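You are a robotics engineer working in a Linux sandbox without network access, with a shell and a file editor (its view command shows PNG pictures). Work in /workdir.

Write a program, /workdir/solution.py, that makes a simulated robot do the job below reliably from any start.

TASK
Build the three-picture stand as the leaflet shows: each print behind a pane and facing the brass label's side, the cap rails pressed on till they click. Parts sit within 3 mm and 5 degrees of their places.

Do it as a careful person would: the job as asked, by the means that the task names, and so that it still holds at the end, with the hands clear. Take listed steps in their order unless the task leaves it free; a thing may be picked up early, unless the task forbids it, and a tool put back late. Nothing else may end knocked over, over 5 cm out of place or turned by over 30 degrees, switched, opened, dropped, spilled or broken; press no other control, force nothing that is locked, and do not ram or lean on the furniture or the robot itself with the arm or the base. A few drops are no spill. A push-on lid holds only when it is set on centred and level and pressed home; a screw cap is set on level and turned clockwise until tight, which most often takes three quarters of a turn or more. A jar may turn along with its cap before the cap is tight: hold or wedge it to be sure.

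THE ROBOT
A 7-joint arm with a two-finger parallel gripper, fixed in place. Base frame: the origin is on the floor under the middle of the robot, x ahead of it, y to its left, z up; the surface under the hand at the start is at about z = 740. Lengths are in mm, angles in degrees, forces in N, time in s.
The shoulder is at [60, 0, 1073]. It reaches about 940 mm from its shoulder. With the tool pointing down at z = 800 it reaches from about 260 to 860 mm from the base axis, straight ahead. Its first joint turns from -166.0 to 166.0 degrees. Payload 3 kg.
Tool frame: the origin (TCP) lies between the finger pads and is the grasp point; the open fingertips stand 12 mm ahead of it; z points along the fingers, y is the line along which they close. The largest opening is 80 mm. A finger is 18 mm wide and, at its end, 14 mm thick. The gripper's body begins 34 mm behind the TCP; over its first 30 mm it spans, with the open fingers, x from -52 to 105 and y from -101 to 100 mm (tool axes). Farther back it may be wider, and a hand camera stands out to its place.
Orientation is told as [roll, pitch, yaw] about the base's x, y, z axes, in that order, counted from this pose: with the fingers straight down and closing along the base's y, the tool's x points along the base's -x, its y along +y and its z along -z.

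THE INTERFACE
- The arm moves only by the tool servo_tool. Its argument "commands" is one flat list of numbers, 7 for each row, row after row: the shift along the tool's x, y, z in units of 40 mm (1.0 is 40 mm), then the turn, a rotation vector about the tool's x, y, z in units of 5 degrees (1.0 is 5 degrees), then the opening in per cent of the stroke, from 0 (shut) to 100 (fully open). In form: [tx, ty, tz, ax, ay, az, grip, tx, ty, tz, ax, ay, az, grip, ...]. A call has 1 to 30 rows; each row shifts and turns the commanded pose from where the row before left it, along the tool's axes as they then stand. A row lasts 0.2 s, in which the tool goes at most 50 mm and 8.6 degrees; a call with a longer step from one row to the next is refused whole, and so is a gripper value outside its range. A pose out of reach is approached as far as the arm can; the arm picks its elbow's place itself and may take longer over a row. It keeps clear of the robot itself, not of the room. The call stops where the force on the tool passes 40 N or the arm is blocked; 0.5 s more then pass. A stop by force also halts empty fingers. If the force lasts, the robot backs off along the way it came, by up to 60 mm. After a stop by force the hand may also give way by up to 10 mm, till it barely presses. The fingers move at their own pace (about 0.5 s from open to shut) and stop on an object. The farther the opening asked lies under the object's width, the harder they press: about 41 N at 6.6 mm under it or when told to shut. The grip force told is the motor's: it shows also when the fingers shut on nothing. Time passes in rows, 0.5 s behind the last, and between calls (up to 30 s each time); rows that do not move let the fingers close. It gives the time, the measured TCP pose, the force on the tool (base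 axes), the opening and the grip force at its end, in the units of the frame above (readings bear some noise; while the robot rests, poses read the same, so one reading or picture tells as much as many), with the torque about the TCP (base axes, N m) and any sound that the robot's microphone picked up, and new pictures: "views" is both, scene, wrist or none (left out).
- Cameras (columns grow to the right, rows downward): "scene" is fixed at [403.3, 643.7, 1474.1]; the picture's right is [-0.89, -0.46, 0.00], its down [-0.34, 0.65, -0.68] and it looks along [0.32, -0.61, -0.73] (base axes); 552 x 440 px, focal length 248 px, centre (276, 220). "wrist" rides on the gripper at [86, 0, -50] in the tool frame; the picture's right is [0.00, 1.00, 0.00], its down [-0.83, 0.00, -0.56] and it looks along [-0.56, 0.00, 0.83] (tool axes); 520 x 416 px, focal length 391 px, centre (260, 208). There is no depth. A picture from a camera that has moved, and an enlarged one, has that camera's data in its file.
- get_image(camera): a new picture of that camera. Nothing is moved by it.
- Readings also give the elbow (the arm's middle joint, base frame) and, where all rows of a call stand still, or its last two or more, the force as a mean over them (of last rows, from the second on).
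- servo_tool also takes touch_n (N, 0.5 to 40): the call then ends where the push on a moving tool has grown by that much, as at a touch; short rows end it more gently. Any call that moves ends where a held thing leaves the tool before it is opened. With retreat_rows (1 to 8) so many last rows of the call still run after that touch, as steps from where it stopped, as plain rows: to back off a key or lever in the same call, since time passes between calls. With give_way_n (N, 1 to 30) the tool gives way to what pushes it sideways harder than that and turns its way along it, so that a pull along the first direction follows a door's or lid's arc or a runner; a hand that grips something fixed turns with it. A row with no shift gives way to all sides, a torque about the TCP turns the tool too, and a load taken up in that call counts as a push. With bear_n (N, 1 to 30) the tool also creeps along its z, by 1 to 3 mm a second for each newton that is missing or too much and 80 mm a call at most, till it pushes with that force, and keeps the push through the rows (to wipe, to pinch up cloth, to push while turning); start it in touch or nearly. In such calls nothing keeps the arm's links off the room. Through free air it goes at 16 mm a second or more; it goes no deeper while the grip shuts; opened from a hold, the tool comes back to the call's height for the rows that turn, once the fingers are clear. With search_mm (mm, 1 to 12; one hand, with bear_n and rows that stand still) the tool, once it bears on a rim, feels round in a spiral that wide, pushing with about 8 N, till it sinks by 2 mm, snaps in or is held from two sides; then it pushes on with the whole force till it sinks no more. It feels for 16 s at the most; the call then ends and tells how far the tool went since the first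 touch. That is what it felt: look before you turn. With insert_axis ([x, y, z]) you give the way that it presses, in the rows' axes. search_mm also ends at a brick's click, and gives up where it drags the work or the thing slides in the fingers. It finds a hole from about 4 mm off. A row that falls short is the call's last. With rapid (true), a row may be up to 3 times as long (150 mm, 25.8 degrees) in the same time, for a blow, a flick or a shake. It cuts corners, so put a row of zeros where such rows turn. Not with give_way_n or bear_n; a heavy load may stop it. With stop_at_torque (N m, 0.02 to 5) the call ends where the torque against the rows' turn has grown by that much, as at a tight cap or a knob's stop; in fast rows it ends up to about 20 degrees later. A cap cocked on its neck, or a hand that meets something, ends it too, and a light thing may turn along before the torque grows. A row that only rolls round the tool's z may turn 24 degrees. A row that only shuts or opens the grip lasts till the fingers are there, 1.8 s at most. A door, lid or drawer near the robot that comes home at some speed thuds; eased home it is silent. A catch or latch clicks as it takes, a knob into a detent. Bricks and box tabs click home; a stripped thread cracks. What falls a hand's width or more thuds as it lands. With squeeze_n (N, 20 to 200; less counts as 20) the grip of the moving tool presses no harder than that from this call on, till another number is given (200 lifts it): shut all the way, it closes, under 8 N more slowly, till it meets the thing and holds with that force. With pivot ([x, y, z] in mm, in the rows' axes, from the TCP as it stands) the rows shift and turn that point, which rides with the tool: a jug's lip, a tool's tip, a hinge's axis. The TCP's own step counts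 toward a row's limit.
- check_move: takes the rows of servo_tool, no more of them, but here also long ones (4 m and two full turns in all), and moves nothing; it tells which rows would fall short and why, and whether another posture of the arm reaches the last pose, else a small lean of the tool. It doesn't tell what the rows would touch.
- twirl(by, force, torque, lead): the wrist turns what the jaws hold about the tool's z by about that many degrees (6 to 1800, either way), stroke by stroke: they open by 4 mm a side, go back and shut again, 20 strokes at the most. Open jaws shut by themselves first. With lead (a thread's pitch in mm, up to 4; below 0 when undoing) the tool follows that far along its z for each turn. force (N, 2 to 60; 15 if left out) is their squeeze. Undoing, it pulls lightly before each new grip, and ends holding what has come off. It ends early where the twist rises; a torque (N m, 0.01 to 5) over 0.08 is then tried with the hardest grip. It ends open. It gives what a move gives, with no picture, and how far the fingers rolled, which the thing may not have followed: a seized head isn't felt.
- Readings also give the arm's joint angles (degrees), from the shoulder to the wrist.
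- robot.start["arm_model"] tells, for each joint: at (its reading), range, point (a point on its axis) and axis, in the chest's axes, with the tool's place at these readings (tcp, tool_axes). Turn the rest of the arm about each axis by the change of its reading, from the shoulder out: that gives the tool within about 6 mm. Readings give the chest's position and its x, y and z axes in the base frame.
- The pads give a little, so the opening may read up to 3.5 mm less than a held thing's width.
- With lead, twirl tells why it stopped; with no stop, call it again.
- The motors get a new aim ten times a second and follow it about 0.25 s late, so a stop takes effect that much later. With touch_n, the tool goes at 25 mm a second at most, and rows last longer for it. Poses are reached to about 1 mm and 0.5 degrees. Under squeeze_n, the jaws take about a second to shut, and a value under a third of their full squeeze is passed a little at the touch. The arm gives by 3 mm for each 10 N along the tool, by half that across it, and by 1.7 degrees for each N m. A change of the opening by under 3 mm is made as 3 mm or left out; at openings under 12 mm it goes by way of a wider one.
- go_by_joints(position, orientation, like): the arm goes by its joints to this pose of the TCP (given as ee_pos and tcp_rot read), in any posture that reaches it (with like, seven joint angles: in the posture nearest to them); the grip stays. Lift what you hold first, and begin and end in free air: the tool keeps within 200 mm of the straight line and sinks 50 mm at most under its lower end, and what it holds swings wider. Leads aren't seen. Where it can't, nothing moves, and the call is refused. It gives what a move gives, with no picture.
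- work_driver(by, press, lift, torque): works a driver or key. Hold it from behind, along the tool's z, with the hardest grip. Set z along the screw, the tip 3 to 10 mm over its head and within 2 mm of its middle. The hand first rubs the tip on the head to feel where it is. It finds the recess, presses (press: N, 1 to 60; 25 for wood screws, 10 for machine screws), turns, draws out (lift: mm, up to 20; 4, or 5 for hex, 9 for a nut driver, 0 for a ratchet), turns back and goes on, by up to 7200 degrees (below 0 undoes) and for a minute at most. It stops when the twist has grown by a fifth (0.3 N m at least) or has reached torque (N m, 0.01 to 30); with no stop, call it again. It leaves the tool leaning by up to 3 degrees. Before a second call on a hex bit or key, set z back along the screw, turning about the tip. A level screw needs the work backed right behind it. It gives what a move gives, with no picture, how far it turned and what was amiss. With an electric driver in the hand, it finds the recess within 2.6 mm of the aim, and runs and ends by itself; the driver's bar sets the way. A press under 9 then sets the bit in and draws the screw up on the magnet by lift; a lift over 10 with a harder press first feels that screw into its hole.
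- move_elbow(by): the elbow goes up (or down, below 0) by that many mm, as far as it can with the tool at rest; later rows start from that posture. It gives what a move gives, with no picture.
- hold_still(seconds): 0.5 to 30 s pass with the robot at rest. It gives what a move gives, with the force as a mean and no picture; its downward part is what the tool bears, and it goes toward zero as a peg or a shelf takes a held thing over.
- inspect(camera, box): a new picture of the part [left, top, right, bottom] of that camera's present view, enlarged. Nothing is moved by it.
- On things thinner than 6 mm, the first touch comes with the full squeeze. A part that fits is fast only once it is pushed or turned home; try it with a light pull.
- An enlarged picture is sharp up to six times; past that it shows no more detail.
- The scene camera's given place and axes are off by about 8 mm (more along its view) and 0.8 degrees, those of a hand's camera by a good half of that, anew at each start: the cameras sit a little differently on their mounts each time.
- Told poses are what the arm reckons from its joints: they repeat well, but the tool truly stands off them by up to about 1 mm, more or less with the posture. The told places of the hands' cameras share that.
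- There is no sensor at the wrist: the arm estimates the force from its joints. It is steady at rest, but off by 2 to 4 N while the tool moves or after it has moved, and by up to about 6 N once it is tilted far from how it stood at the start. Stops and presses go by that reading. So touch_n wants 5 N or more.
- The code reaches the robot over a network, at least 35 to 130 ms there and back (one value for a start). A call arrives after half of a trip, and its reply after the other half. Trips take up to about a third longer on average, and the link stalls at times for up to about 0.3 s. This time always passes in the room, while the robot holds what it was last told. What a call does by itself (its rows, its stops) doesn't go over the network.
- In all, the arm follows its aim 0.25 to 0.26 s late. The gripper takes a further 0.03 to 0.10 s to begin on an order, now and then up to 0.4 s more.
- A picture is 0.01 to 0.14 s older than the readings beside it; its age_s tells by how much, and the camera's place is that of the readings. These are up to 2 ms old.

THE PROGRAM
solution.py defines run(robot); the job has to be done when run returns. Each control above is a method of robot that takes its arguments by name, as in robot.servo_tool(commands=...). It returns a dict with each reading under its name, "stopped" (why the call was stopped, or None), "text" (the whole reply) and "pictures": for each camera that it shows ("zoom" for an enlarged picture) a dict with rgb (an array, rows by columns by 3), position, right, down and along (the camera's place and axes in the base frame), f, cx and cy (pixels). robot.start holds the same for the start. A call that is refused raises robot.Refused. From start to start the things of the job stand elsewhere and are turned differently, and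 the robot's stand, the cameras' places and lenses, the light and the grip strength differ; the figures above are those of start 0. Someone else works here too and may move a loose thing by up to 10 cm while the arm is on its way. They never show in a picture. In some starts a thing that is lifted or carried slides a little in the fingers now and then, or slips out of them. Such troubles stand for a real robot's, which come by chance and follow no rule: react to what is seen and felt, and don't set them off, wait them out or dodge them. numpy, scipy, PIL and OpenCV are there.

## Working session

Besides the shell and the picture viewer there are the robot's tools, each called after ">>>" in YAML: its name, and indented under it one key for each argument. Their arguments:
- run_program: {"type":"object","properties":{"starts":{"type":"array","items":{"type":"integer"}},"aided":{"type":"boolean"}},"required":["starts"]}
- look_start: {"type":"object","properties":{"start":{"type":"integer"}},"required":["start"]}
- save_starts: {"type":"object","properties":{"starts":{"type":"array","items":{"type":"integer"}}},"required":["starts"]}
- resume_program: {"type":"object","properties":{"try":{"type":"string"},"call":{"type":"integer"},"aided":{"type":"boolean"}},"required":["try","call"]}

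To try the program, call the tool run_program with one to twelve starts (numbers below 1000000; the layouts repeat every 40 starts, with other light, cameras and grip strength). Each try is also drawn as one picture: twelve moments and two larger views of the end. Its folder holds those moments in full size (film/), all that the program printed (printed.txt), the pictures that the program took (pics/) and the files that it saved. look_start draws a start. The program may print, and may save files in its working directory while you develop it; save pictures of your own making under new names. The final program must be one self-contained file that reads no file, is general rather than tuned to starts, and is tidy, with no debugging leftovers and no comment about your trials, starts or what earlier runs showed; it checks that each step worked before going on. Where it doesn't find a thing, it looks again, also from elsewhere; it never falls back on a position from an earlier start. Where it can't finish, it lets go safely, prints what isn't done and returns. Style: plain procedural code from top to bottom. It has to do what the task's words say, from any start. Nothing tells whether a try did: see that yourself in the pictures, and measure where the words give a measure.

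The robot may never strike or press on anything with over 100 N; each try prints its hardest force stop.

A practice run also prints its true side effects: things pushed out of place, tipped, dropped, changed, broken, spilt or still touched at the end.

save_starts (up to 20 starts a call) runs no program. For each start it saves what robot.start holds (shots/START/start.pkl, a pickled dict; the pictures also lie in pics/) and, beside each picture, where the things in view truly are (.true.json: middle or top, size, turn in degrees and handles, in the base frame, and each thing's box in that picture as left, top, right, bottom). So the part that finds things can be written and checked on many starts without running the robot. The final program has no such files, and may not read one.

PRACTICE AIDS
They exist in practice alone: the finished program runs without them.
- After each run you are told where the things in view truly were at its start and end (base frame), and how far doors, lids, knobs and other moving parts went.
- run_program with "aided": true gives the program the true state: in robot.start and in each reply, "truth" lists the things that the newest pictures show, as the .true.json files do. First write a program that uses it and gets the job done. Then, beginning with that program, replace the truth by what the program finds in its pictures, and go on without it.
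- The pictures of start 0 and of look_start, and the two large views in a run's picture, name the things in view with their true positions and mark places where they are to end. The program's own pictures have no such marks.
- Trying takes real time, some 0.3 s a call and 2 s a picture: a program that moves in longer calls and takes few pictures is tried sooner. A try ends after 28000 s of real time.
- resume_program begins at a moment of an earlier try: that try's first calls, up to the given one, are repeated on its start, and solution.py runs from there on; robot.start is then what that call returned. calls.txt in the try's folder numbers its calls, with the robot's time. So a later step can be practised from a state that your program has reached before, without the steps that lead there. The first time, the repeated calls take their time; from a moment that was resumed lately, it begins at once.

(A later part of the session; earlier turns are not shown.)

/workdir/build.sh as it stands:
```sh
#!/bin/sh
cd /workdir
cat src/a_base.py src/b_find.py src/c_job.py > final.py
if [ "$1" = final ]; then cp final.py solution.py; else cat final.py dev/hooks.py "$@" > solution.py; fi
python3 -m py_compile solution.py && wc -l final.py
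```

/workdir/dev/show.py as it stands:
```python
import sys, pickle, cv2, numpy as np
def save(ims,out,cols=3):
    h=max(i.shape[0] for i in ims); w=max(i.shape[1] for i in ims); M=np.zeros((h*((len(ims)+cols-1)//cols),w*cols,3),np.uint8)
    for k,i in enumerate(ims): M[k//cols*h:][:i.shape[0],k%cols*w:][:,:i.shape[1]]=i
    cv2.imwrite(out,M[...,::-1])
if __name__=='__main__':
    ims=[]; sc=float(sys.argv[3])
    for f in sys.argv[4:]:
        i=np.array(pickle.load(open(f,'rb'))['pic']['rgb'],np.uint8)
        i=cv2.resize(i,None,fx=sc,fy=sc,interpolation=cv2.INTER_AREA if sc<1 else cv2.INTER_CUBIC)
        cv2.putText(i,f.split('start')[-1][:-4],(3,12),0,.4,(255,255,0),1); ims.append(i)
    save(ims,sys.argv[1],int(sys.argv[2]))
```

View /tmp/m221.png

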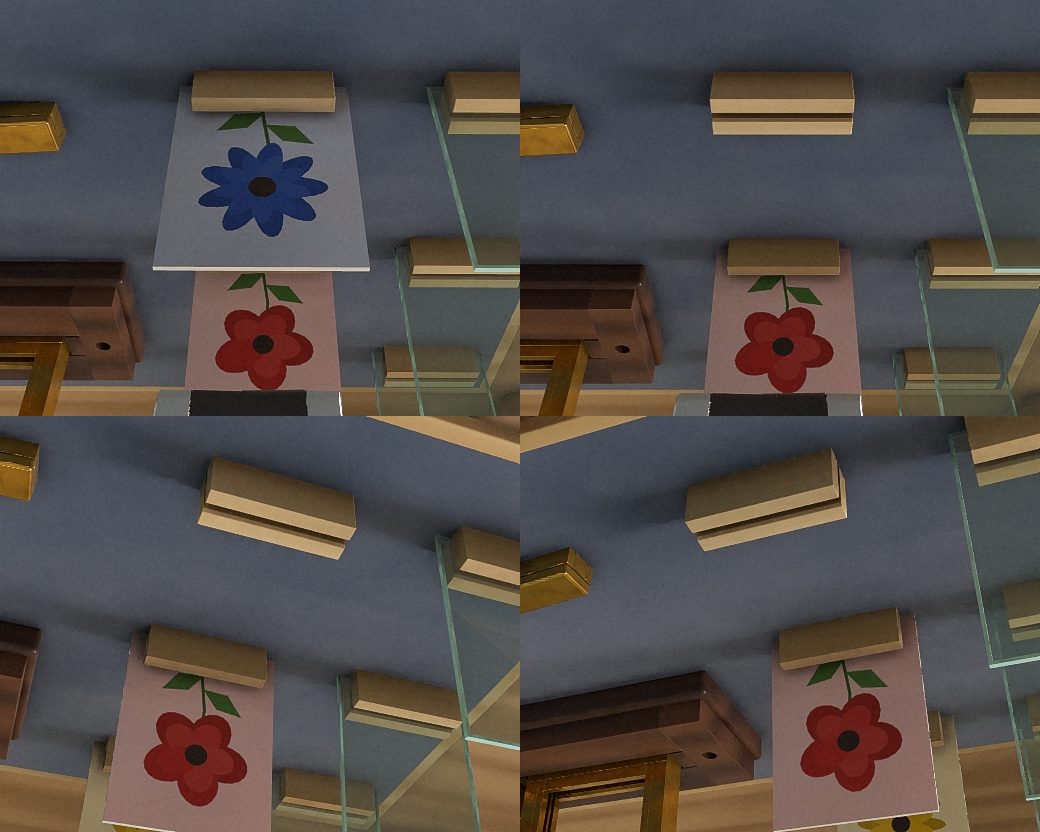

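```bash
cd /workdir && cat dev/hooks.py; cat dev/off.py | head -60; ls runs | tail -30
```

```text
# ======== dev hooks
import pickle, time
np.set_printoptions(suppress=True, linewidth=200, precision=1)
_log = open('log.txt', 'w'); _n = [0]; _truth = [None]; _tag = ['']; _notes = []; _calls = [0]; _joints = []
def numbers(T): return np.r_[T[:3, 3], Rotation.from_matrix(T[:3, :3]).as_euler('xyz', degrees=True)]
def log(*a): print(f"[{state.reply['t']:.0f} #{_calls[0]}]", *a, file=_log, flush=True)
def _fmt(x):
    if isinstance(x, np.ndarray) and x.shape == (4, 4): return str(numbers(x @ pose(rx=180) if x[2, 2] < 0 else x))
    if isinstance(x, SimpleNamespace): return x.name
    if isinstance(x, dict): return 'pic'
    if isinstance(x, np.ndarray) and x.size > 8: return 'arr'
    if isinstance(x, (tuple, list)): return '(' + ', '.join(map(_fmt, x)) + ')'
    if isinstance(x, (float, np.floating)): return f'{x:.2f}'
    return str(x)
def _things():
    T = _truth[0]['things'] if isinstance(_truth[0], dict) else _truth[0]
    return [(t['name'], np.r_[at(inv(state.board), t['centre']), (t['yaw']-yaw_of(state.board)+135) % 180-135, t.get('tilt', 0)]) for t in T or [] if 'centre' in t and 'yaw' in t]
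class _Robot:
    def __init__(s, r): s.r = r; s.start = r.start; s.Refused = r.Refused
    def __getattr__(s, name):
        def call(**kw):
            r = getattr(s.r, name)(**kw); _calls[0] += 1
            if 'joint angles' in r: _joints.append(np.r_[r['t'], r['joint angles']])
            if r.get('pictures'): _truth[0] = r.get('truth')
            if name == 'servo_tool':
                extra = [l[:90] for l in r['text'].split('\n') if not l.startswith(('t:', 'ee_pos', 'tcp_rot', 'wrist_force', 'moment', 'gripper_w', 'finger_f', 'joint', 'elbow', 'chest', 'mean force', 'stops so far'))]
                extra = [e for e in extra if 'as much as was asked' not in e]
                if extra:
                    log('      !!', extra)
                    if not all('snap' in e for e in extra): _notes.append(f"t{r['t']:.0f} {_tag[0]} {[e[:60] for e in extra]}")
                    if 'left the tool' in r['text']:
                        state.reply = r; _notes.append(f"   LOST at {_fmt(tool())}")
            return r
        return call
_look = look
def look(around=None):
    pic = _look(around); _n[0] += 1
    if DUMP: pickle.dump(dict(pic=pic, mount=state.mount, board=state.board, tool=tool(), truth=_truth[0]), open(f'd{_n[0]:03d}_{_tag[0]}.pkl', 'wb'))
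    return pic
def _wrap(name):
    f = globals()[name]
    def g(*a, **k):
        if name in ('measure_plinth', 'stand_frame', 'slide_in_sheet', 'close_frame', 'stand_pillar'): _tag[0] = name.split('_')[-1]; log('>>', name, *map(_fmt, a))
        r = f(*a, **k)
        more = ''
        if name in ('take', 'lower', 'grip', 'feel_down', 'press_home', 'push_clear'): more = f"tool {_fmt(tool())} F {state.board[:3, :3].T @ state.reply['wrist_force']} w {state.reply['gripper_width']}"
        if name == 'match_edges' and _truth[0]:
            n, t = min(_things(), key=lambda t: np.linalg.norm(t[1][:2] - r[0][:2, 3])); more = f'd{_n[0]:03d} truth {n} {t}'
        if name == 'measure_plinth': more = f'{_fmt(state.board)} mount {_fmt(inv(pose(86, 0, -50, -34.15, 0, 90)) @ state.mount)}'
        if name == 'match_edges': a = a[1:2]
        if name != 'feel_down' or a[1:]: log('  ', name, *map(_fmt, a), '->', _fmt(r), more)
        if name in ('take', 'seat', 'bring_nearer', 'press_home') and not r or name == 'push_clear' or name == 'lower' and r > 3: _notes.append(f"t{state.reply['t']:.0f} {_tag[0]} {name} {_fmt(r)}")
        return r
    globals()[name] = g
for _name in 'feel_down measure_plinth stand_frame slide_in_sheet close_frame stand_pillar take lower seat match_edges flower_colour check_height press_home push_clear bring_nearer'.split(): _wrap(_name)
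_run = run
def run(robot):
    _run(_Robot(robot))
    J = np.array(_joints); np.save('joints.npy', J); print('J', J[:, 1:].min(0).round().astype(int), J[:, 1:].max(0).round().astype(int))
    if _notes: print(*_notes[:14], sep='\n')
DUMP = True
_find_board = find_board
def find_board():
    B = _find_board()
    if LEAFLET and _calls[0] < 3:
        pic = dict(state.robot.start['pictures']['scene']); pic['pose'] = pose(*pic['position'])
        pic['pose'][:3, :3] = np.array([pic['right'], pic['down'], pic['along']]).T
        p = pixels(pic, at(B, [(u, v, z) for u in (-220, 220) for v in (140, 330) for z in (0, 200)]))
        lo, hi = np.clip(p.min(0), 0, [500, 400]), np.clip(p.max(0), 40, [552, 440])
        z = state.robot.inspect(camera='scene', box=[int(x) for x in (*lo, *hi)])['pictures']['zoom']
        cv2.imwrite('leaflet.png', np.asarray(z['rgb'])[..., ::-1])
    return B
LEAFLET = False
import glob, sys, pickle
for f in sorted(glob.glob('/workdir/src/[a-b]_*.py')): exec(open(f).read())
exec(open('/workdir/dev/show.py').read().split("if __name__")[0])
np.set_printoptions(suppress=True, linewidth=200, precision=2)
def numbers(T): return np.r_[T[:3, 3], Rotation.from_matrix(T[:3, :3]).as_euler('xyz', degrees=True)]
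def ld(f):
    g=sorted(glob.glob(f)); assert g, f
    d=pickle.load(open(g[0],'rb'))
    if 'C' in d['pic']: d['pic']['pose']=d['pic']['C']
    return d
def truths(d,name):
    T=d['truth']['things'] if isinstance(d['truth'],dict) else d['truth']
    return [np.r_[at(inv(d['board']),t['centre']),(t['yaw']-yaw_of(d['board'])+135)%180-135,t.get('tilt',0)] for t in T or [] if name in t['name'] and 'centre' in t]
def draw(pic,items,scale=1):
    im=cv2.resize(np.array(pic['rgb'],np.uint8),None,fx=scale,fy=scale,interpolation=cv2.INTER_CUBIC)
    for T,E in items:
        for a,b in (pixels(pic,at(T,E))+.5)*scale-.5: cv2.line(im,tuple(int(x*16) for x in a),tuple(int(x*16) for x in b),(255,0,255),1,cv2.LINE_AA,4)
    return im
090_start140
091_start149
092_start140
093_start143
094_start147
095_start147
096_start147
097_start150
098_start148
099_start148
100_start212
100_start213
100_start214
100_start215
101_start213
101_start214
101_start216
101_start217
102_start218
102_start219
102_start220
102_start221
102_start222
102_start223
102_start224
102_start225
102_start226
102_start227
102_start228
102_start229
```

```bash
cd /workdir && sed -n 85,116p runs/102_start221/calls.txt; ls runs/102_start221/film
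```

```text
85 118.5 s servo_tool
86 121.6 s servo_tool
87 122.4 s servo_tool
88 123.2 s move_elbow
89 126.0 s servo_tool
90 127.1 s servo_tool
91 127.2 s inspect
92 131.0 s servo_tool
93 133.6 s servo_tool
94 134.4 s servo_tool
95 135.6 s servo_tool
96 136.7 s servo_tool
97 139.9 s servo_tool
98 140.9 s servo_tool
99 141.7 s servo_tool
100 142.4 s servo_tool
101 143.2 s servo_tool
102 144.0 s servo_tool
103 147.8 s servo_tool
104 149.1 s servo_tool
105 153.8 s servo_tool
106 155.0 s move_elbow
107 158.4 s servo_tool
108 159.4 s servo_tool
109 159.5 s inspect
110 161.1 s servo_tool
111 162.1 s servo_tool
112 162.2 s inspect
113 164.4 s servo_tool
114 165.4 s servo_tool
115 165.4 s inspect
116 168.3 s servo_tool
00_0s.png
01_6s.png
02_24s.png
03_35s.png
04_47s.png
05_70s.png
06_81s.png
07_99s.png
08_114s.png
09_131s.png
10_158s.png
11_168s.png
```

View /workdir/runs/102_start221/film.png

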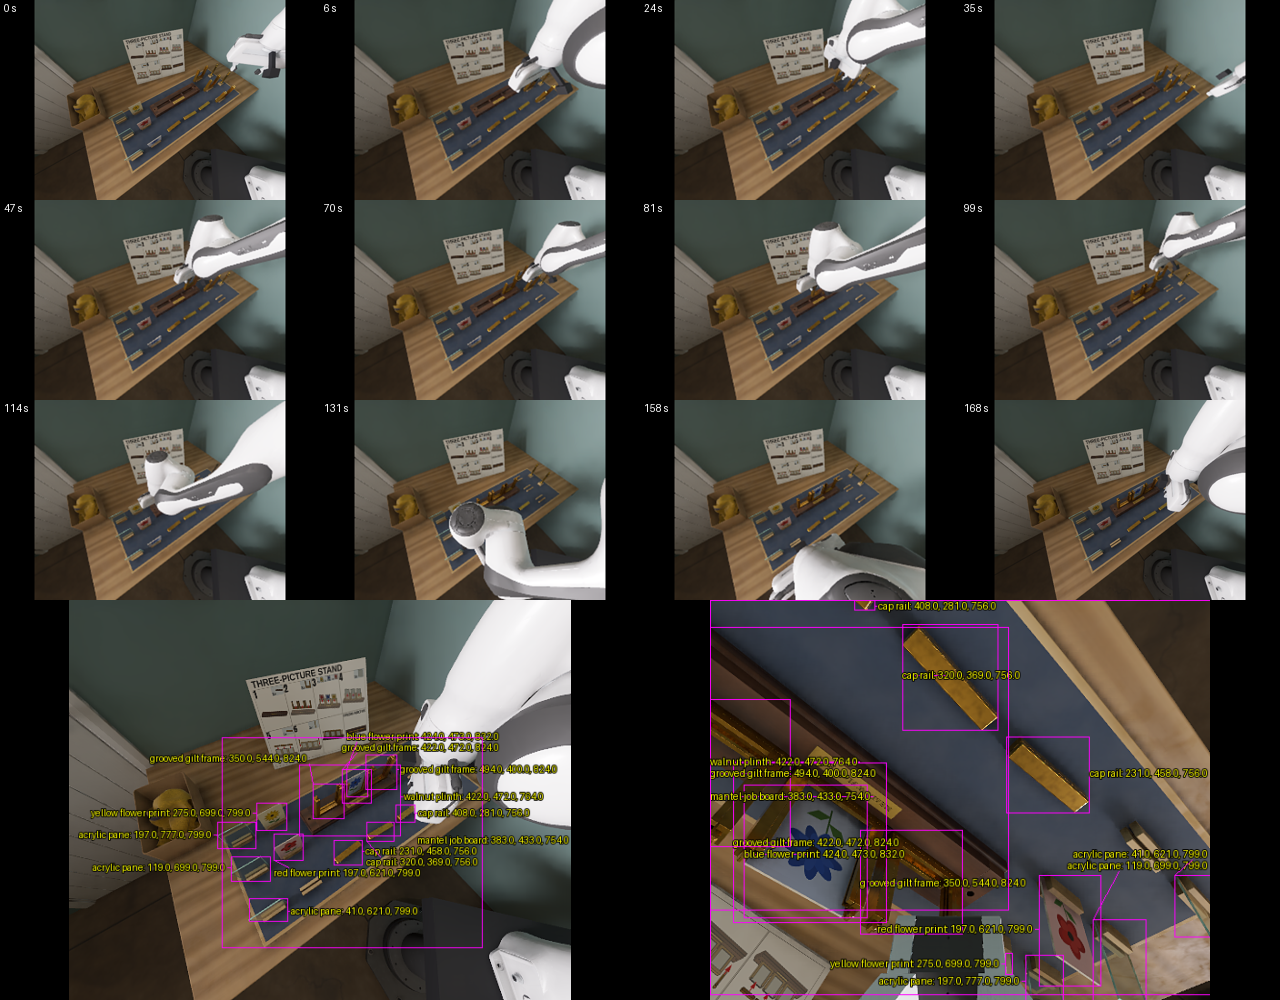

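```bash
cd /workdir && cat > solution.py <<'EOF'
def run(robot):
    print(robot.start['text'])
    print(robot.hold_still(seconds=0.5)['text'])
EOF
```

```text
(no output)
```

>>> resume_program:
  try: "102_start221"
  call: 105

```text
start 221: the program ran to its end; ended at 155 s after 1 calls; force stops 0; side effects: trio print1 is still touched; picture: runs/103_start221/film.png
truly, at the start (base frame, mm): grooved gilt frame middle [648.0, 323.0, 808.0], turned -45.0 degrees; red flower print middle [197.0, 621.0, 799.0], turned -45.0 degrees; acrylic pane middle [197.0, 777.0, 799.0], turned -45.0 degrees; grooved gilt frame middle [571.0, 245.0, 808.0], turned -45.0 degrees; blue flower print middle [119.0, 543.0, 799.0], turned -45.0 degrees; acrylic pane middle [119.0, 699.0, 799.0], turned -45.0 degrees; grooved gilt frame middle [493.0, 168.0, 808.0], turned -45.0 degrees; yellow flower print middle [275.0, 699.0, 799.0], turned -45.0 degrees; acrylic pane middle [41.0, 621.0, 799.0], turned -45.0 degrees; brass pillar middle [705.0, 224.0, 810.0], turned -45.0 degrees; brass pillar middle [634.0, 153.0, 810.0], turned -45.0 degrees; cap rail middle [231.0, 457.0, 756.0], turned -41.0 degrees; cap rail middle [320.0, 369.0, 756.0], turned -48.0 degrees; cap rail middle [408.0, 281.0, 756.0], turned -43.0 degrees; mantel job board middle [383.0, 433.0, 754.0], turned -45.0 degrees; walnut plinth middle [422.0, 472.0, 764.0], turned -45.0 degrees
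truly, at the end (base frame, mm): grooved gilt frame middle [350.0, 544.0, 824.0], turned -45.0 degrees; red flower print middle [197.0, 621.0, 799.0], turned -45.0 degrees; acrylic pane middle [197.0, 777.0, 799.0], turned -45.0 degrees; grooved gilt frame middle [422.0, 472.0, 824.0], turned -45.0 degrees; blue flower print middle [424.0, 473.0, 832.0], turned -45.0 degrees; acrylic pane middle [119.0, 699.0, 799.0], turned -45.0 degrees; grooved gilt frame middle [494.0, 400.0, 824.0], turned -45.0 degrees; yellow flower print middle [275.0, 699.0, 799.0], turned -45.0 degrees; acrylic pane middle [41.0, 621.0, 799.0], turned -45.0 degrees; brass pillar middle [634.0, 153.0, 810.0], turned -45.0 degrees; cap rail middle [231.0, 458.0, 756.0], turned -41.0 degrees; cap rail middle [320.0, 369.0, 756.0], turned -48.0 degrees; cap rail middle [408.0, 281.0, 756.0], turned -43.0 degrees; walnut plinth middle [422.0, 472.0, 764.0], turned -45.0 degrees; mantel job board middle [383.0, 433.0, 754.0], turned -45.0 degrees; leaflet middle [692.0, 661.0, 873.0], turned -57.0 degrees
t: 153.8
ee_pos: [426.9, 476.9, 894.2]
tcp_rot: [-0.1, 0.0, 135.0]
wrist_force: [0.2, 1.0, 2.0]
moment: [-0.06, -0.05, 0.11]
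gripper_width: 0.0
finger_force: 22.5
joint angles: [25.0, 25.4, 28.5, 115.5, -17.5, 43.1, -70.9]
elbow: [225.9, 121.2, 1326.9]
joints allow a turn about the tool's z of: [240.0, -160.0]
chest position: [-0.1, -0.0, 1073.0]
chest axes: [[1.0, 0.0, 0.0], [0.0, 1.0, 0.0], [0.0, 0.0, 1.0]]
stopped in row 21: the force on the tool changed by as much as was asked; the commanded pose now lies on the row's line, as far along as the tool got
t: 154.9
ee_pos: [426.9, 476.7, 894.2]
tcp_rot: [-0.1, 0.0, 134.9]
wrist_force: [-0.1, 1.2, 1.3]
mean force: [-0.02, 1.04, 1.3]
moment: [-0.06, -0.07, 0.11]
gripper_width: 0.0
finger_force: 22.6
joint angles: [25.0, 25.4, 28.5, 115.5, -17.5, 43.1, -70.9]
elbow: [225.9, 121.2, 1326.9]
chest position: [-0.1, -0.0, 1073.0]
chest axes: [[1.0, 0.0, 0.0], [0.0, 1.0, 0.0], [0.0, 0.0, 1.0]]
```

```bash
cd /workdir && cp good_v5.py solution.py && md5sum solution.py
```

```text
16f336ce0b15698d475a25981c0de3bf  solution.py
```

```bash
cd /workdir && grep -l "left the tool\|LOST" runs/*/printed.txt runs/*/log.txt 2>/dev/null | sed 's#/[a-z]*.txt##' | sort -u | while read d; do echo "== $d"; grep -h "LOST\|Stopped\|built" $d/printed.txt | cut -c1-160 | head -5; done 2>/dev/null | head -150; echo; echo STOPPED; grep -H "Stopped" runs/*/printed.txt | cut -c1-170
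```

```text
== runs/015_start1
== runs/016_start1
== runs/024_start41
Stopped: no sheet was found in its holder. Not done: panes, cap rails, pillars.
== runs/024_start7
Stopped: no sheet was found in its holder. Not done: prints, panes, cap rails, pillars.
== runs/032_start19
The stand is built.
== runs/033_start29
The stand is built.
   LOST at [225.3 -55.  205.9  -0.    0.2 -89.8]
== runs/052_start125
Stopped: no pane was found in its holder. Not done: panes, cap rails, pillars.
   LOST at [-117.   -77.5  239.2   -0.     0.4    0.1]
== runs/058_start128
The stand is built.
   LOST at [-374.5 -165.2  223.5   -0.    -0.1    0.1]
== runs/086_start144
   LOST at [-375.6 -159.9   93.8    0.2   -2.7  -89.9]
== runs/090_start140
    [-509.3 -208.8  -7.8] foot -0 yaw -90.0 tilt 89.9 roll -0.0 0.96  | grip (76, 0, 1) | t585 x take False | take False | [-509.4 -208.5  -8.6] foot 0 yaw -90.
== runs/096_start147
== runs/098_start148
    t1282 sheet ['heard: thud', 'stopped in row 14: the held thing left th |    LOST at [-32.5 -48.3 238.6   0.2   0.5   0.3] | t1282 sheet seat False

STOPPED
runs/019_start0/printed.txt:Stopped: the pillar could not be brought into its hole. Not done: pillars.
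runs/024_start41/printed.txt:Stopped: no sheet was found in its holder. Not done: panes, cap rails, pillars.
runs/024_start7/printed.txt:Stopped: no sheet was found in its holder. Not done: prints, panes, cap rails, pillars.
runs/031_start0/printed.txt:Stopped: the sheet does not stand in its place. Not done: prints, panes, cap rails, pillars.
runs/031_start18/printed.txt:Stopped: the sheet does not stand in its place. Not done: prints, panes, cap rails, pillars.
runs/031_start20/printed.txt:Stopped: the sheet does not stand in its place. Not done: prints, panes, cap rails, pillars.
runs/031_start23/printed.txt:Stopped: the sheet does not stand in its place. Not done: prints, panes, cap rails, pillars.
runs/040_start84/printed.txt:Stopped: the pillar stayed in the fingers. Not done: pillars.
runs/051_start122/printed.txt:Stopped: the cap rail did not click. Not done: cap rails, pillars.
runs/051_start125/printed.txt:Stopped: the pane does not go into the near holder. Not done: panes, cap rails, pillars.
runs/052_start125/printed.txt:Stopped: no pane was found in its holder. Not done: panes, cap rails, pillars.
runs/062_start211/printed.txt:Stopped: no pane was found in its holder. Not done: panes, cap rails, pillars.
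runs/100_start213/printed.txt:Stopped: row 1 steps farther than a row can; nothing moved. Not done: panes, cap rails, pillars.
runs/100_start214/printed.txt:Stopped: the fingers find no room beside the fallen pane. Not done: panes, cap rails, pillars.
runs/102_start221/printed.txt:Stopped: no print was found in its holder. Not done: prints, panes, cap rails, pillars.
```

```bash
cd /workdir && for d in 015_start1 016_start1 024_start41 024_start7 032_start19 033_start29 052_start125 058_start128 062_start211; do echo "== $d"; grep -h -B3 -A3 "left the tool\|left th" runs/$d/log.txt runs/$d/printed.txt 2>/dev/null | cut -c1-200 | head -14; done; echo; cat runs/062_start211/printed.txt; for d in runs/102_*; do echo $d $(tail -1 $d/calls.txt); done
```

```text
== 015_start1
[14] 0 17.6 17.6 17.6 17.6 None None None [ 0.68  0.14 -0.3 ] 0
[17]    !! ["stopped in row 13: the force on the tool changed by as much as was asked; the commanded pose now lies on the row's line, as far along as the tool got"]
[24]    !! ['stopped in row 4: the held thing left the tool; the commanded pose is now the measured one']
[29] 1 17.6 17.6 0.0 0.0 None stopped in row 4: the held thing left the tool; the commanded pose is now the measured one None [ 16.95  -0.71 -50.2 ] 0
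== 016_start1
[92]    !! ["stopped in row 10: the force on the tool changed by as much as was asked; the commanded pose now lies on the row's line, as far along as the tool got"]
[108] frame 0 100.8 [17.6, 17.6, 17.6, 17.6] [ 1.46  0.21 -0.7 ] 0
[112]    !! ["stopped in row 10: the force on the tool changed by as much as was asked; the commanded pose now lies on the row's line, as far along as the tool got"]
[120]    !! ['stopped in row 3: the held thing left the tool; the commanded pose is now the measured one']
[121] frame 1 117.8 [17.6, 17.6, 0.0] [  10.73    0.   -113.  ] 0
[121]   at [ 273.25 -165.54   59.  ] [ 302.52 -165.54  213.  ]
[128]    !! ['stopped in row 3: the held thing left the tool; the commanded pose is now the measured one']
[129] frame 2 126.5 [17.6, 0.0] [  9.95  -0.49 -24.9 ] 1
[129]   at [ 283.15 -165.54   59.  ] [ 313.2  -165.05  124.9 ]
[141] frame 3 134.1 [17.6, 17.6, 17.6, 17.6] [0.26 0.57 0.8 ] 0
== 024_start41
[242 #162] >> slide_in_sheet -375 -165 -102
[247 #165]    match_edges [-375. -165.    0.    0.    0.    0.] -> ([-375.7 -161.9    0.     0.     0.     0.4], 0.60) d017 truth acrylic pane [-375.1 -163.6   50.    -0.     2. ]
[255 #169]    take sheet [-375.7 -165.    90.    -0.     0.     0. ] -> True tool [-375.6 -165.3  114.3    0.1    0.2    0.1] F [-0.6 -0.5  0. ] w 1.5
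[255 #170]       !! ['stopped in row 5: the held thing left the tool; the commanded pose is now the measured one']
[257 #170]    seat sheet [-102.    -2.2  150.    -0.     0.     0. ] 66 -> False 
[261 #173]    match_edges [-375. -165.    0.    0.    0.    0.] -> ([-367.5 -162.5    0.     0.     0.     0.3], 0.20) d018 truth acrylic pane [-375.1  -53.3   50.    -0.     2. ]
[264 #176]    match_edges [-375. -165.    0.    0.    0.    0.] -> ([-368.3 -161.8    0.     0.     0.     0.5], 0.21) d019 truth acrylic pane [-375.1  -53.3   50.    -0.     2. ]
--
Stopped: no sheet was found in its holder. Not done: panes, cap rails, pillars.
t257 sheet ['stopped in row 5: the held thing left the tool; the commande']
t257 sheet seat False
== 024_start7
[210 #140]    match_edges [-265. -165.    0.    0.    0.    0.] -> ([-264.7 -166.2    0.     0.     0.    -0.1], 0.67) d016 truth yellow flower print [-264.6 -164.6   49.6   -0.1    0. ]
[210 #140]    flower_colour pic -264.70 -165 -> yellow 
[220 #146]    take sheet [-264.7 -165.    90.    -0.     0.     0. ] -> True tool [-264.4 -165.2  115.5    0.3    0.     0.1] F [-2.3 -1.3  2. ] w 1.6
[220 #147]       !! ['heard: thud', 'stopped in row 12: the held thing left the tool; the commanded pose is now the measured on']
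[223 #147]    seat sheet [102.    2.2 123.   -0.    0.    0. ] 93 -> False 
[228 #150]    match_edges [-265. -165.    0.    0.    0.    0.] -> ([-245.9 -164.7    0.     0.     0.    -3.6], 0.19) d017 truth cap rail [-136.6 -149.9    6.6  -51.1    0. ]
[230 #153]    match_edges [-265. -165.    0.    0.    0.    0.] -> ([-294.6 -170.     0.     0.     0.    -1.3], 0.17) d018 truth acrylic pane [-374.2 -162.4   49.6   -0.1    2. ]
--
Stopped: no sheet was found in its holder. Not done: prints, panes, cap rails, pillars.
t223 sheet ['heard: thud', 'stopped in row 12: the held thing left the tool; the command']
t223 sheet seat False
== 032_start19
[252 #164] >> slide_in_sheet -375 -55 0
[257 #167]    match_edges [-375.  -55.    0.    0.    0.    0.] -> ([-375.   -51.6    0.     0.     0.    -0.2], 0.61) d017 truth acrylic pane [-375.1  -52.7   49.7   -0.1    2. ]
[266 #172]    take sheet [-375.  -55.   70.   -0.    0.    0.] -> True tool [-374.6  -55.1   95.1    0.1    0.     0.1] F [ 0.1  0.8 -1.8] w 1.5
[266 #173]       !! ['stopped in row 4: the held thing left the tool; the commanded pose is now the measured one']
[268 #173]    seat sheet [  0.   -2.2 151.   -0.    0.    0. ] 45.00 -> False 
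[272 #176]    match_edges [-375.  -55.    0.    0.    0.    0.] -> ([-378.8  -54.     0.     0.     0.     0.1], 0.57) d018 truth acrylic pane [-379.3  -54.1   49.7   -0.1    0. ]
[282 #182]    take sheet [-378.8  -55.    70.    -0.     0.     0. ] -> True tool [-378.5  -55.1   94.5   -0.    -0.1    0.1] F [-0.3  0.7 -1.3] w 1.5
--
The stand is built.
t268 sheet ['stopped in row 4: the held thing left the tool; the commande']
t268 sheet seat False
== 033_start29
[60 #45] >> stand_frame -55 0
[63 #48]    match_edges [265. -55.   0.   0.   0.   0.] -> ([265.1 -55.2   0.    0.    0.    0.4], 0.48) d011 truth grooved gilt frame [264.8 -55.1  58.8  -0.    0. ]
[70 #53]    take frame [225.6 -55.   90.   -0.    0.  -90. ] -> True tool [226.  -55.4 114.8  -0.1  -0.1 -90. ] F [-0.1 -1.3 -1.4] w 12.7
[70 #54]       !! ['stopped in row 3: the held thing left the tool; the commanded pose is now the measured one']
[71 #54]    seat frame [-39.5   0.  106.   -0.    0.  -90. ] 14 -> False 
[74 #57]    match_edges [265. -55.   0.   0.   0.   0.] -> ([263.5 -55.7   0.    0.    0.    0.4], 0.45) d012 truth grooved gilt frame [263.4 -55.1  58.8  -0.    0. ]
[81 #61]    take frame [224. -55.  90.  -0.   0. -90.] -> True tool [224.  -55.5 114.4  -0.1  -0.1 -89.9] F [-1.5 -1.2 -1.7] w 12.7
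--
The stand is built.
t71 frame ['stopped in row 3: the held thing left the tool; the commande']
   LOST at [225.3 -55.  205.9  -0.    0.2 -89.8]
t71 frame seat False
== 052_start125
[371 #243]    bring_nearer pane -374.85 55 -> True 
[378 #247]    match_edges [-375. -165.    0.    0.    0.    0.] -> ([-375.4 -168.     0.     0.     0.    -0.2], 0.59) d020 truth acrylic pane [-375.2 -165.9   49.9   -0.     2. ]
[388 #253]    take pane [-375.4 -165.    70.    -0.     0.     0. ] -> True tool [-375.4 -165.7   94.7    0.1    0.2   -0. ] F [-0.3 -0.8 -1.3] w 1.5
[388 #254]       !! ['heard: thud', 'stopped in row 12: the held thing left the tool; the commanded pose is now the measured on']
[391 #254]    seat pane [102.   -2.2 151.   -0.    0.    0. ] 45.00 -> False 
[396 #258]    match_edges [-375. -165.    0.    0.    0.    0.] -> ([-364.9 -164.5    0.     0.     0.    -2.4], 0.16) d021 truth acrylic pane [-156.1 -225.4   -0.1   43.    98. ]
[399 #261]    match_edges [-375. -165.    0.    0.    0.    0.] -> ([-364.7 -164.7    0.     0.     0.    -0.9], 0.23) d022 truth acrylic pane [-156.1 -225.4   -0.1   43.    98. ]
--
t231 sheet lower 24.36
t258 sheet lower 92.36
t264 sheet lower 92.66
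t391 sheet ['heard: thud', 'stopped in row 12: the held thing left the tool; the command']
   LOST at [-117.   -77.5  239.2   -0.     0.4    0.1]
== 058_start128
[249 #159] >> slide_in_sheet pane -165 -102
[254 #163]    match_edges [-375. -165.    0.    0.    0.    0.] -> ([-374.8 -162.7    0.     0.     0.    -0.1], 0.61) 
[264 #168]    take pane [-374.8 -165.    70.    -0.     0.     0. ] -> True tool [-374.6 -165.3   94.6   -0.    -0.1    0.1] F [-1.3  0.2  1.8] w 1.5
[264 #169]       !! ['stopped in row 4: the held thing left the tool; the commanded pose is now the measured one']
[265 #169]    seat pane [-102.    -2.2  151.    -0.     0.     0. ] 45.00 -> False 
[270 #173]    match_edges [-375. -165.    0.    0.    0.    0.] -> ([-375.1 -169.3    0.     0.     0.    -0.3], 0.62) 
[279 #177]    take pane [-375.1 -165.    70.    -0.     0.     0. ] -> True tool [-375.1 -164.8   95.1    0.2   -0.2    0.1] F [-0.9  1.8  2.1] w 1.5
--
The stand is built.
J [  27  -16  -35   48  -28    6 -124] [131  77  52 157  62  70  71]
t265 sheet ['stopped in row 4: the held thing left the tool; the commande']
   LOST at [-374.5 -165.2  223.5   -0.    -0.1    0.1]
t265 sheet seat False
== 062_start211

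Stopped: no pane was found in its holder. Not done: panes, cap rails, pillars.
runs/102_start218 359 584.9 s servo_tool
runs/102_start219 344 528.0 s servo_tool
runs/102_start220 489 821.0 s servo_tool
runs/102_start221 116 168.3 s servo_tool
runs/102_start222 364 590.2 s servo_tool
runs/102_start223 380 607.5 s servo_tool
runs/102_start224 402 621.7 s servo_tool
runs/102_start225 349 564.9 s servo_tool
runs/102_start226 362 593.4 s servo_tool
runs/102_start227 389 606.5 s servo_tool
runs/102_start228 365 574.1 s servo_tool
runs/102_start229 356 562.5 s servo_tool
```

```bash
cd /workdir && ./build.sh && ls runs/102_start220/pics | grep png | tr '\n' ' '
```

```text
968 final.py
000_scene.png 000_wrist.png 001_scene.png 005_wrist.png 008_wrist.png 012_wrist.png 015_wrist.png 019_wrist.png 022_wrist.png 026_wrist.png 029_wrist.png 033_wrist.png 038_zoom.png 063_zoom.png 088_zoom.png 109_zoom.png 132_zoom.png 155_zoom.png 173_zoom.png 285_zoom.png 306_zoom.png 332_zoom.png 360_zoom.png 379_zoom.png 400_wrist.png 403_wrist.png 427_wrist.png 430_wrist.png 454_wrist.png 457_wrist.png 478_zoom.png 514_zoom.png 
```

>>> run_program:
  starts: [220,225,229]

```text
start 220: the program ran to its end; ended at 226 s after 146 calls; force stops 0; side effects: none; picture: runs/104_start220/film.png
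truly, at the start (base frame, mm): grooved gilt frame middle [648.0, 394.0, 808.0], turned -45.0 degrees; red flower print middle [197.0, 692.0, 799.0], turned -45.0 degrees; acrylic pane middle [197.0, 847.0, 799.0], turned -45.0 degrees; grooved gilt frame middle [571.0, 316.0, 808.0], turned -45.0 degrees; blue flower print middle [119.0, 614.0, 799.0], turned -45.0 degrees; acrylic pane middle [119.0, 770.0, 799.0], turned -45.0 degrees; grooved gilt frame middle [493.0, 238.0, 808.0], turned -45.0 degrees; yellow flower print middle [275.0, 770.0, 799.0], turned -45.0 degrees; acrylic pane middle [41.0, 692.0, 799.0], turned -45.0 degrees; brass pillar middle [705.0, 295.0, 810.0], turned -45.0 degrees; brass pillar middle [634.0, 224.0, 810.0], turned -45.0 degrees; cap rail middle [231.0, 528.0, 756.0], turned -41.0 degrees; cap rail middle [320.0, 440.0, 756.0], turned -48.0 degrees; cap rail middle [396.0, 351.0, 756.0], turned 49.0 degrees
truly, at the end (base frame, mm): grooved gilt frame middle [350.0, 615.0, 824.0], turned -45.0 degrees; red flower print middle [352.0, 617.0, 832.0], turned -45.0 degrees; acrylic pane middle [197.0, 847.0, 799.0], turned -45.0 degrees; grooved gilt frame middle [422.0, 543.0, 824.0], turned -45.0 degrees; blue flower print middle [424.0, 545.0, 832.0], turned -45.0 degrees; acrylic pane middle [119.0, 770.0, 799.0], turned -45.0 degrees; grooved gilt frame middle [494.0, 470.0, 824.0], turned -45.0 degrees; yellow flower print middle [116.0, 613.0, 799.0], turned -45.0 degrees; acrylic pane middle [41.0, 692.0, 799.0], turned -45.0 degrees; cap rail middle [231.0, 528.0, 756.0], turned -41.0 degrees; cap rail middle [320.0, 440.0, 756.0], turned -48.0 degrees; cap rail middle [396.0, 351.0, 756.0], turned 49.0 degrees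; mantel job board middle [383.0, 503.0, 754.0], turned -45.0 degrees; walnut plinth middle [422.0, 542.0, 764.0], turned -45.0 degrees
Stopped: no print was found in its holder. Not done: prints, panes, cap rails, pillars.
J [  2 -15 -11  57 -47  25 -94] [ 96  66  52 157   6  74  84]
t206 sheet ['stopped in row 2: the held thing left the tool; the commande']
   LOST at [-264.6 -164.9  140.3   -0.     9.7    0.1]
t209 sheet lower 38.43
t212 sheet lower 38.73
t212 sheet seat False
t212 sheet bring_nearer False

start 225: the program ran to its end; ended at 577 s after 359 calls; force stops 0; side effects: none; picture: runs/104_start225/film.png
truly, at the start (base frame, mm): grooved gilt frame middle [613.0, 288.0, 808.0], turned -45.0 degrees; red flower print middle [161.0, 586.0, 799.0], turned -45.0 degrees; acrylic pane middle [161.0, 741.0, 799.0], turned -45.0 degrees; grooved gilt frame middle [535.0, 210.0, 808.0], turned -45.0 degrees; blue flower print middle [84.0, 508.0, 799.0], turned -45.0 degrees; acrylic pane middle [84.0, 664.0, 799.0], turned -45.0 degrees; grooved gilt frame middle [457.0, 132.0, 808.0], turned -45.0 degrees; yellow flower print middle [239.0, 664.0, 799.0], turned -45.0 degrees; acrylic pane middle [6.0, 586.0, 799.0], turned -45.0 degrees; brass pillar middle [670.0, 189.0, 810.0], turned -45.0 degrees; brass pillar middle [599.0, 118.0, 810.0], turned -45.0 degrees; cap rail middle [196.0, 422.0, 756.0], turned -41.0 degrees; cap rail middle [284.0, 334.0, 756.0], turned -48.0 degrees; cap rail middle [383.0, 252.0, 756.0], turned -16.0 degrees; mantel job board middle [348.0, 397.0, 754.0], turned -45.0 degrees; walnut plinth middle [387.0, 436.0, 764.0], turned -45.0 degrees
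truly, at the end (base frame, mm): grooved gilt frame middle [315.0, 508.0, 824.0], turned -45.0 degrees; red flower print middle [317.0, 509.0, 832.0], turned -45.0 degrees; acrylic pane middle [458.0, 362.0, 832.0], turned -45.0 degrees; grooved gilt frame middle [386.0, 436.0, 824.0], turned -45.0 degrees; blue flower print middle [388.0, 438.0, 832.0], turned -45.0 degrees; acrylic pane middle [385.0, 435.0, 832.0], turned -45.0 degrees; grooved gilt frame middle [459.0, 364.0, 824.0], turned -45.0 degrees; yellow flower print middle [461.0, 365.0, 832.0], turned -45.0 degrees; acrylic pane middle [313.0, 507.0, 832.0], turned -45.0 degrees; brass pillar middle [507.0, 316.0, 826.0], turned -45.0 degrees; brass pillar middle [267.0, 556.0, 826.0], turned -45.0 degrees; cap rail middle [315.0, 508.0, 883.0], turned -45.0 degrees; cap rail middle [386.0, 436.0, 883.0], turned -45.0 degrees; cap rail middle [459.0, 364.0, 883.0], turned -45.0 degrees; mantel job board middle [348.0, 397.0, 754.0], turned -45.0 degrees; walnut plinth middle [387.0, 436.0, 764.0], turned -45.0 degrees
The stand is built.
J [  -4  -31  -31   73  -33    9 -126] [ 86  56  43 168  13  61  74]
t119 frame lower 9.54
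t123 frame lower 13.44

start 229: the program ran to its end; ended at 569 s after 366 calls; force stops 0; side effects: none; picture: runs/104_start229/film.png
truly, at the start (base frame, mm): grooved gilt frame middle [613.0, 359.0, 808.0], turned -45.0 degrees; red flower print middle [161.0, 656.0, 799.0], turned -45.0 degrees; acrylic pane middle [161.0, 812.0, 799.0], turned -45.0 degrees; grooved gilt frame middle [535.0, 281.0, 808.0], turned -45.0 degrees; blue flower print middle [84.0, 579.0, 799.0], turned -45.0 degrees; acrylic pane middle [84.0, 734.0, 799.0], turned -45.0 degrees; grooved gilt frame middle [457.0, 203.0, 808.0], turned -45.0 degrees; yellow flower print middle [239.0, 734.0, 799.0], turned -45.0 degrees; acrylic pane middle [6.0, 656.0, 799.0], turned -45.0 degrees; brass pillar middle [670.0, 260.0, 810.0], turned -45.0 degrees; brass pillar middle [599.0, 189.0, 810.0], turned -45.0 degrees; cap rail middle [196.0, 493.0, 756.0], turned -41.0 degrees; cap rail middle [284.0, 404.0, 756.0], turned -48.0 degrees; cap rail middle [373.0, 316.0, 756.0], turned -43.0 degrees; walnut plinth middle [387.0, 507.0, 764.0], turned -45.0 degrees; mantel job board middle [348.0, 468.0, 754.0], turned -45.0 degrees
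truly, at the end (base frame, mm): grooved gilt frame middle [314.0, 579.0, 824.0], turned -45.0 degrees; red flower print middle [316.0, 581.0, 832.0], turned -45.0 degrees; acrylic pane middle [457.0, 434.0, 832.0], turned -45.0 degrees; grooved gilt frame middle [387.0, 507.0, 824.0], turned -45.0 degrees; blue flower print middle [388.0, 508.0, 832.0], turned -45.0 degrees; acrylic pane middle [385.0, 505.0, 832.0], turned -45.0 degrees; grooved gilt frame middle [459.0, 435.0, 824.0], turned -45.0 degrees; yellow flower print middle [460.0, 437.0, 832.0], turned -45.0 degrees; acrylic pane middle [313.0, 578.0, 832.0], turned -45.0 degrees; brass pillar middle [507.0, 387.0, 826.0], turned -53.0 degrees; brass pillar middle [267.0, 627.0, 826.0], turned -45.0 degrees; cap rail middle [314.0, 579.0, 883.0], turned -45.0 degrees; cap rail middle [387.0, 507.0, 883.0], turned -45.0 degrees; cap rail middle [459.0, 435.0, 883.0], turned -45.0 degrees; mantel job board middle [348.0, 468.0, 754.0], turned -45.0 degrees; walnut plinth middle [387.0, 507.0, 764.0], turned -45.0 degrees
The stand is built.
J [  12  -24   -8   53  -32   11 -117] [ 94  69  36 166  10  65  77]
t524 pillar lower 12.38
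t527 pillar lower 12.08
t529 pillar lower 12.08
t532 pillar lower 12.28
t534 pillar lower 12.08
t537 pillar lower 11.98
```

```bash
cd /workdir && cp good_v5.py solution.py
```

```text
(no output)
```

```bash
cd /workdir && tail -22 runs/104_start220/log.txt | cut -c1-220; echo; sed -n 170,300p runs/102_start220/calls.txt | awk '{printf "%s ", $2} END {print ""}'; grep -n "def seat" -A60 src/c_job.py | head -5; wc -l src/*
```

```text
[160 #106]    flower_colour pic -265.15 -55 -> red 
[168 #110]    take print [-265.1  -55.    70.    -0.     0.     0. ] -> True tool [-264.3  -55.    94.5   -0.     0.2    0.1] F [ 0.6  0.5 -1.9] w 1.4
[180 #114]    feel_down [-102.     2.2  100.    -0.     0.     0. ] 7 -> 3.37 tool [-101.7    2.9  103.4    0.1    0.1   -0.1] F [ 0.8 -0.1  6.1] w 1.4
[180 #114]    lower print [-102.     2.2  103.    -0.     0.     0. ] 138.00 -> 0.37 tool [-101.7    2.9  103.4    0.1    0.1   -0.1] F [ 0.8 -0.1  6.1] w 1.4
[180 #114]    seat print [-102.     2.2  103.    -0.     0.     0. ] 93.00 2 -> True 
[187 #119]    feel_down [-102.    0.  147.   -0.    0.    0.] 12 -> 0.27 tool [-102.1   -0.3  147.3    0.1    0.1   -0. ] F [0.  1.6 1.2] w 0.0
[188 #120]    check_height print -102 133 -> None 
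[188 #120]    slide_in_sheet print -55 -> None 
[188 #120] >> slide_in_sheet print 55
[193 #124]    match_edges [-265.   55.    0.    0.    0.    0.] -> ([-265.    57.5    0.     0.     0.    -0.5], 0.63) 
[193 #124]    flower_colour pic -265.00 55 -> yellow 
[202 #128]    take print [-265.   55.   75.   -0.   10.   -0.] -> True tool [-265.    54.8  100.1   -0.     9.7    0.1] F [ 1.1  0.5 -1.8] w 1.4
[206 #132]       !! ['stopped in row 2: the held thing left the tool; the commanded pose is now the measured one']
[209 #133]    feel_down [-265. -165.   72.   -0.   10.   -0.] 7 -> 41.43 tool [-264.8 -164.4  113.5   -0.     9.7    0.1] F [0.1 1.8 1.6] w 0.0
[209 #133]    lower print [-265. -165.   75.   -0.   10.   -0.] 65 -> 38.43 tool [-264.8 -164.4  113.5   -0.     9.7    0.1] F [0.1 1.8 1.6] w 0.0
[212 #135]    feel_down [-265. -170.   72.   -0.   10.   -0.] 7 -> 41.73 tool [-265.2 -169.4  113.8   -0.     9.7    0.1] F [-0.4 -0.8  1.3] w 0.0
[212 #135]    lower print [-265. -170.   75.   -0.   10.   -0.] 58.43 -> 38.73 tool [-265.2 -169.4  113.8   -0.     9.7    0.1] F [-0.4 -0.8  1.3] w 0.0
[212 #135]    seat print [-265. -165.   75.   -0.   10.   -0.] 20 5 -> False 
[212 #135]    bring_nearer print -265.00 55 -> False 
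[217 #139]    match_edges [-265.   55.    0.    0.    0.    0.] -> ([-233.8   59.3    0.     0.     0.    -0.1], 0.24) 
[220 #142]    match_edges [-265.   55.    0.    0.    0.    0.] -> ([-236.4   56.8    0.     0.     0.    -1.2], 0.18) 
[223 #145]    match_edges [-265.   55.    0.    0.    0.    0.] -> ([-261.3   49.4    0.     0.     0.     1.3], 0.02) 

282.2 282.9 283.9 288.2 289.8 294.0 295.6 296.3 297.1 297.8 302.1 303.6 304.4 308.8 310.5 314.7 316.3 320.6 322.2 326.4 327.9 332.2 333.7 337.9 339.5 343.8 345.4 349.6 351.2 355.4 357.0 361.2 362.8 367.0 368.5 372.8 374.3 378.5 380.1 380.9 385.0 386.6 387.4 388.2 388.9 389.7 393.7 395.3 396.0 396.8 401.1 402.7 403.4 404.2 405.4 406.4 410.4 411.7 412.5 416.5 420.6 421.6 422.3 424.4 425.3 426.4 427.4 429.6 430.8 431.8 432.8 436.1 437.1 437.2 440.8 443.1 444.3 445.4 450.0 451.7 452.5 459.0 461.1 462.3 463.2 464.1 465.3 467.6 468.4 469.2 473.0 473.9 474.1 477.9 478.7 479.5 480.2 481.0 483.4 484.5 485.7 488.8 489.8 490.5 491.3 492.1 492.8 498.2 499.3 500.3 501.0 502.2 504.5 505.3 506.4 509.8 510.7 510.8 514.6 515.3 517.7 518.5 519.6 520.8 524.5 525.4 526.2 527.0 530.4 531.3 532.1 
35:def seat(part, G, depth, across):
36-    """Carry the held part to the pose G, where it is `depth` inside its place; tell whether it went in.
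37-
38-    If need be the place is felt for, by up to three steps along it and `across` steps to either side.
39-    """
  284 src/a_base.py
  299 src/b_find.py
  385 src/c_job.py
  968 total
```

```bash
cd /workdir && cat dev/inj.py; echo ------; cat dev/cyc.py; echo ------; cat dev/drop.py
```

```text
_seat0 = seat; _count = [0]
def seat(part, G, depth, across):
    if part is PANE and abs(G[0, 3]) < 150:
        _count[0] += 1
        rng = np.random.default_rng(int(state.board[0, 3] * 100))
        if _count[0] == rng.integers(1, 4):
            here = aimed(); up = pose(z=240 - here[2, 3]) @ here; goal = pose(z=90) @ G
            go(up); rows = [np.r_[at(inv(up), goal[:3, 3]) / 440, 0, 0, 0]] * 6; k = rng.integers(1, 5)
            state.reply = state.robot.servo_tool(commands=[float(x) for i, r in enumerate(rows) for x in (*r, 0 if i < k else 30)], views='none')
            state.aim = state.board @ tool(); state.grip = 30; print('dropped pane', _count[0], 'row', k)
            return False
    return _seat0(part, G, depth, across)
FALLEN_PANE.name = 'fallen'
_eg = edge_grip
def edge_grip(T):
    g = _eg(T); print('  at', at(T, [0, 0, 50]), round(np.degrees(np.arccos(T[2, 2]))), g and (g.length, g.lean, g.side, g.good)); return g
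DUMP = False
------

def brief():
    N = [n for n, m in zip(_notes, _notes[1:] + ['']) if not m.startswith('fit') or not n.startswith('fit')]
    out = []
    for n in N:
        if n.startswith('fit'): out.append(n[4:n.index('[array') if '[array' in n else None].replace('  ', ' '))
        elif n.startswith('grip'): out.append(n[:n.index(')') + 1])
        elif n.startswith('take'): out.append(n[:10])
        elif n.startswith('pivoted'): out.append('piv ' + n[n.index('pane [') + 26:])
        elif n.startswith('lowered'): out.append(n[:12])
        elif ' lower ' in n: out.append(n.split()[-1])
        else: out.append(n[:70])
    print('   ', ' | '.join(out)[:900]); _notes.clear()
def run(robot):
    v, slot, rng = begin(robot)
    try:
        for k in range(CYCLES):
            if k:
                u, _ = find_in_holder(PANE, ROWS[0]); take(PANE, hand(u, ROWS[0], 70))
            w = rng.choice([-165, -110, -55, -20]); s = rng.choice(SLOTS)
            go(hand(-375, -165, 140), hand(-375, w, 140), hand(-375, w, 110))
            drop_on_way(s, rng, 0.35)
            _notes.clear()
            travel(viewing(-375, -165, 60, 250, -90, 10)); P = nearest()
            if P is not None and abs(P[1] + 165) < 6 and P[4] < 8: print('IN HOLDER'); continue
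            recover_pane(); print('RECOVERED'); brief()
        _notes.clear(); slide_in_sheet(PANE, ROWS[0], slot)
    except Unfinished as e: print('FAILED', e); brief()
    withdraw(); _notes.clear()
CYCLES = 6
------

def begin(robot):
    t = robot.start['t']; e = min(TAB, key=lambda e: abs(e[0] - t)); print(e[:5], round(t, 2))
    resume(robot, e[5:]); _tag[0] = 'x'; state.grip = 0
    return e[3], e[4], np.random.default_rng(int(e[0] * 10) + SEED)
def drop_on_way(slot, rng, lo=0.0):
    here = aimed(); goal = pose(z=90) @ hand(slot, -GROOVE_V, 151)
    up = pose(z=240 - here[2, 3]) @ here
    f = rng.uniform(lo, 1) ** 1.5 * 0.72
    rows = []
    for A, B in ((here, up), (up, goal)):
        shift = at(inv(A), B[:3, 3]); n = int(np.ceil(np.linalg.norm(shift) / 40)); rows += [np.r_[shift / 40 / n, 0, 0, 0]] * n
    k = 2 + int(f * (len(rows) - 4))
    cmd = [float(x) for i, r in enumerate(rows) for x in (*r, 0 if i < k else 30)]
    state.reply = state.robot.servo_tool(commands=cmd, views='none'); state.aim = state.board @ tool(); state.grip = 30
    print('dropped at row', k, 'of', len(rows))
def lying():
    return [t for n, t in _things() if 'pane' in n and t[4] > 12]
SEED = 0
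```

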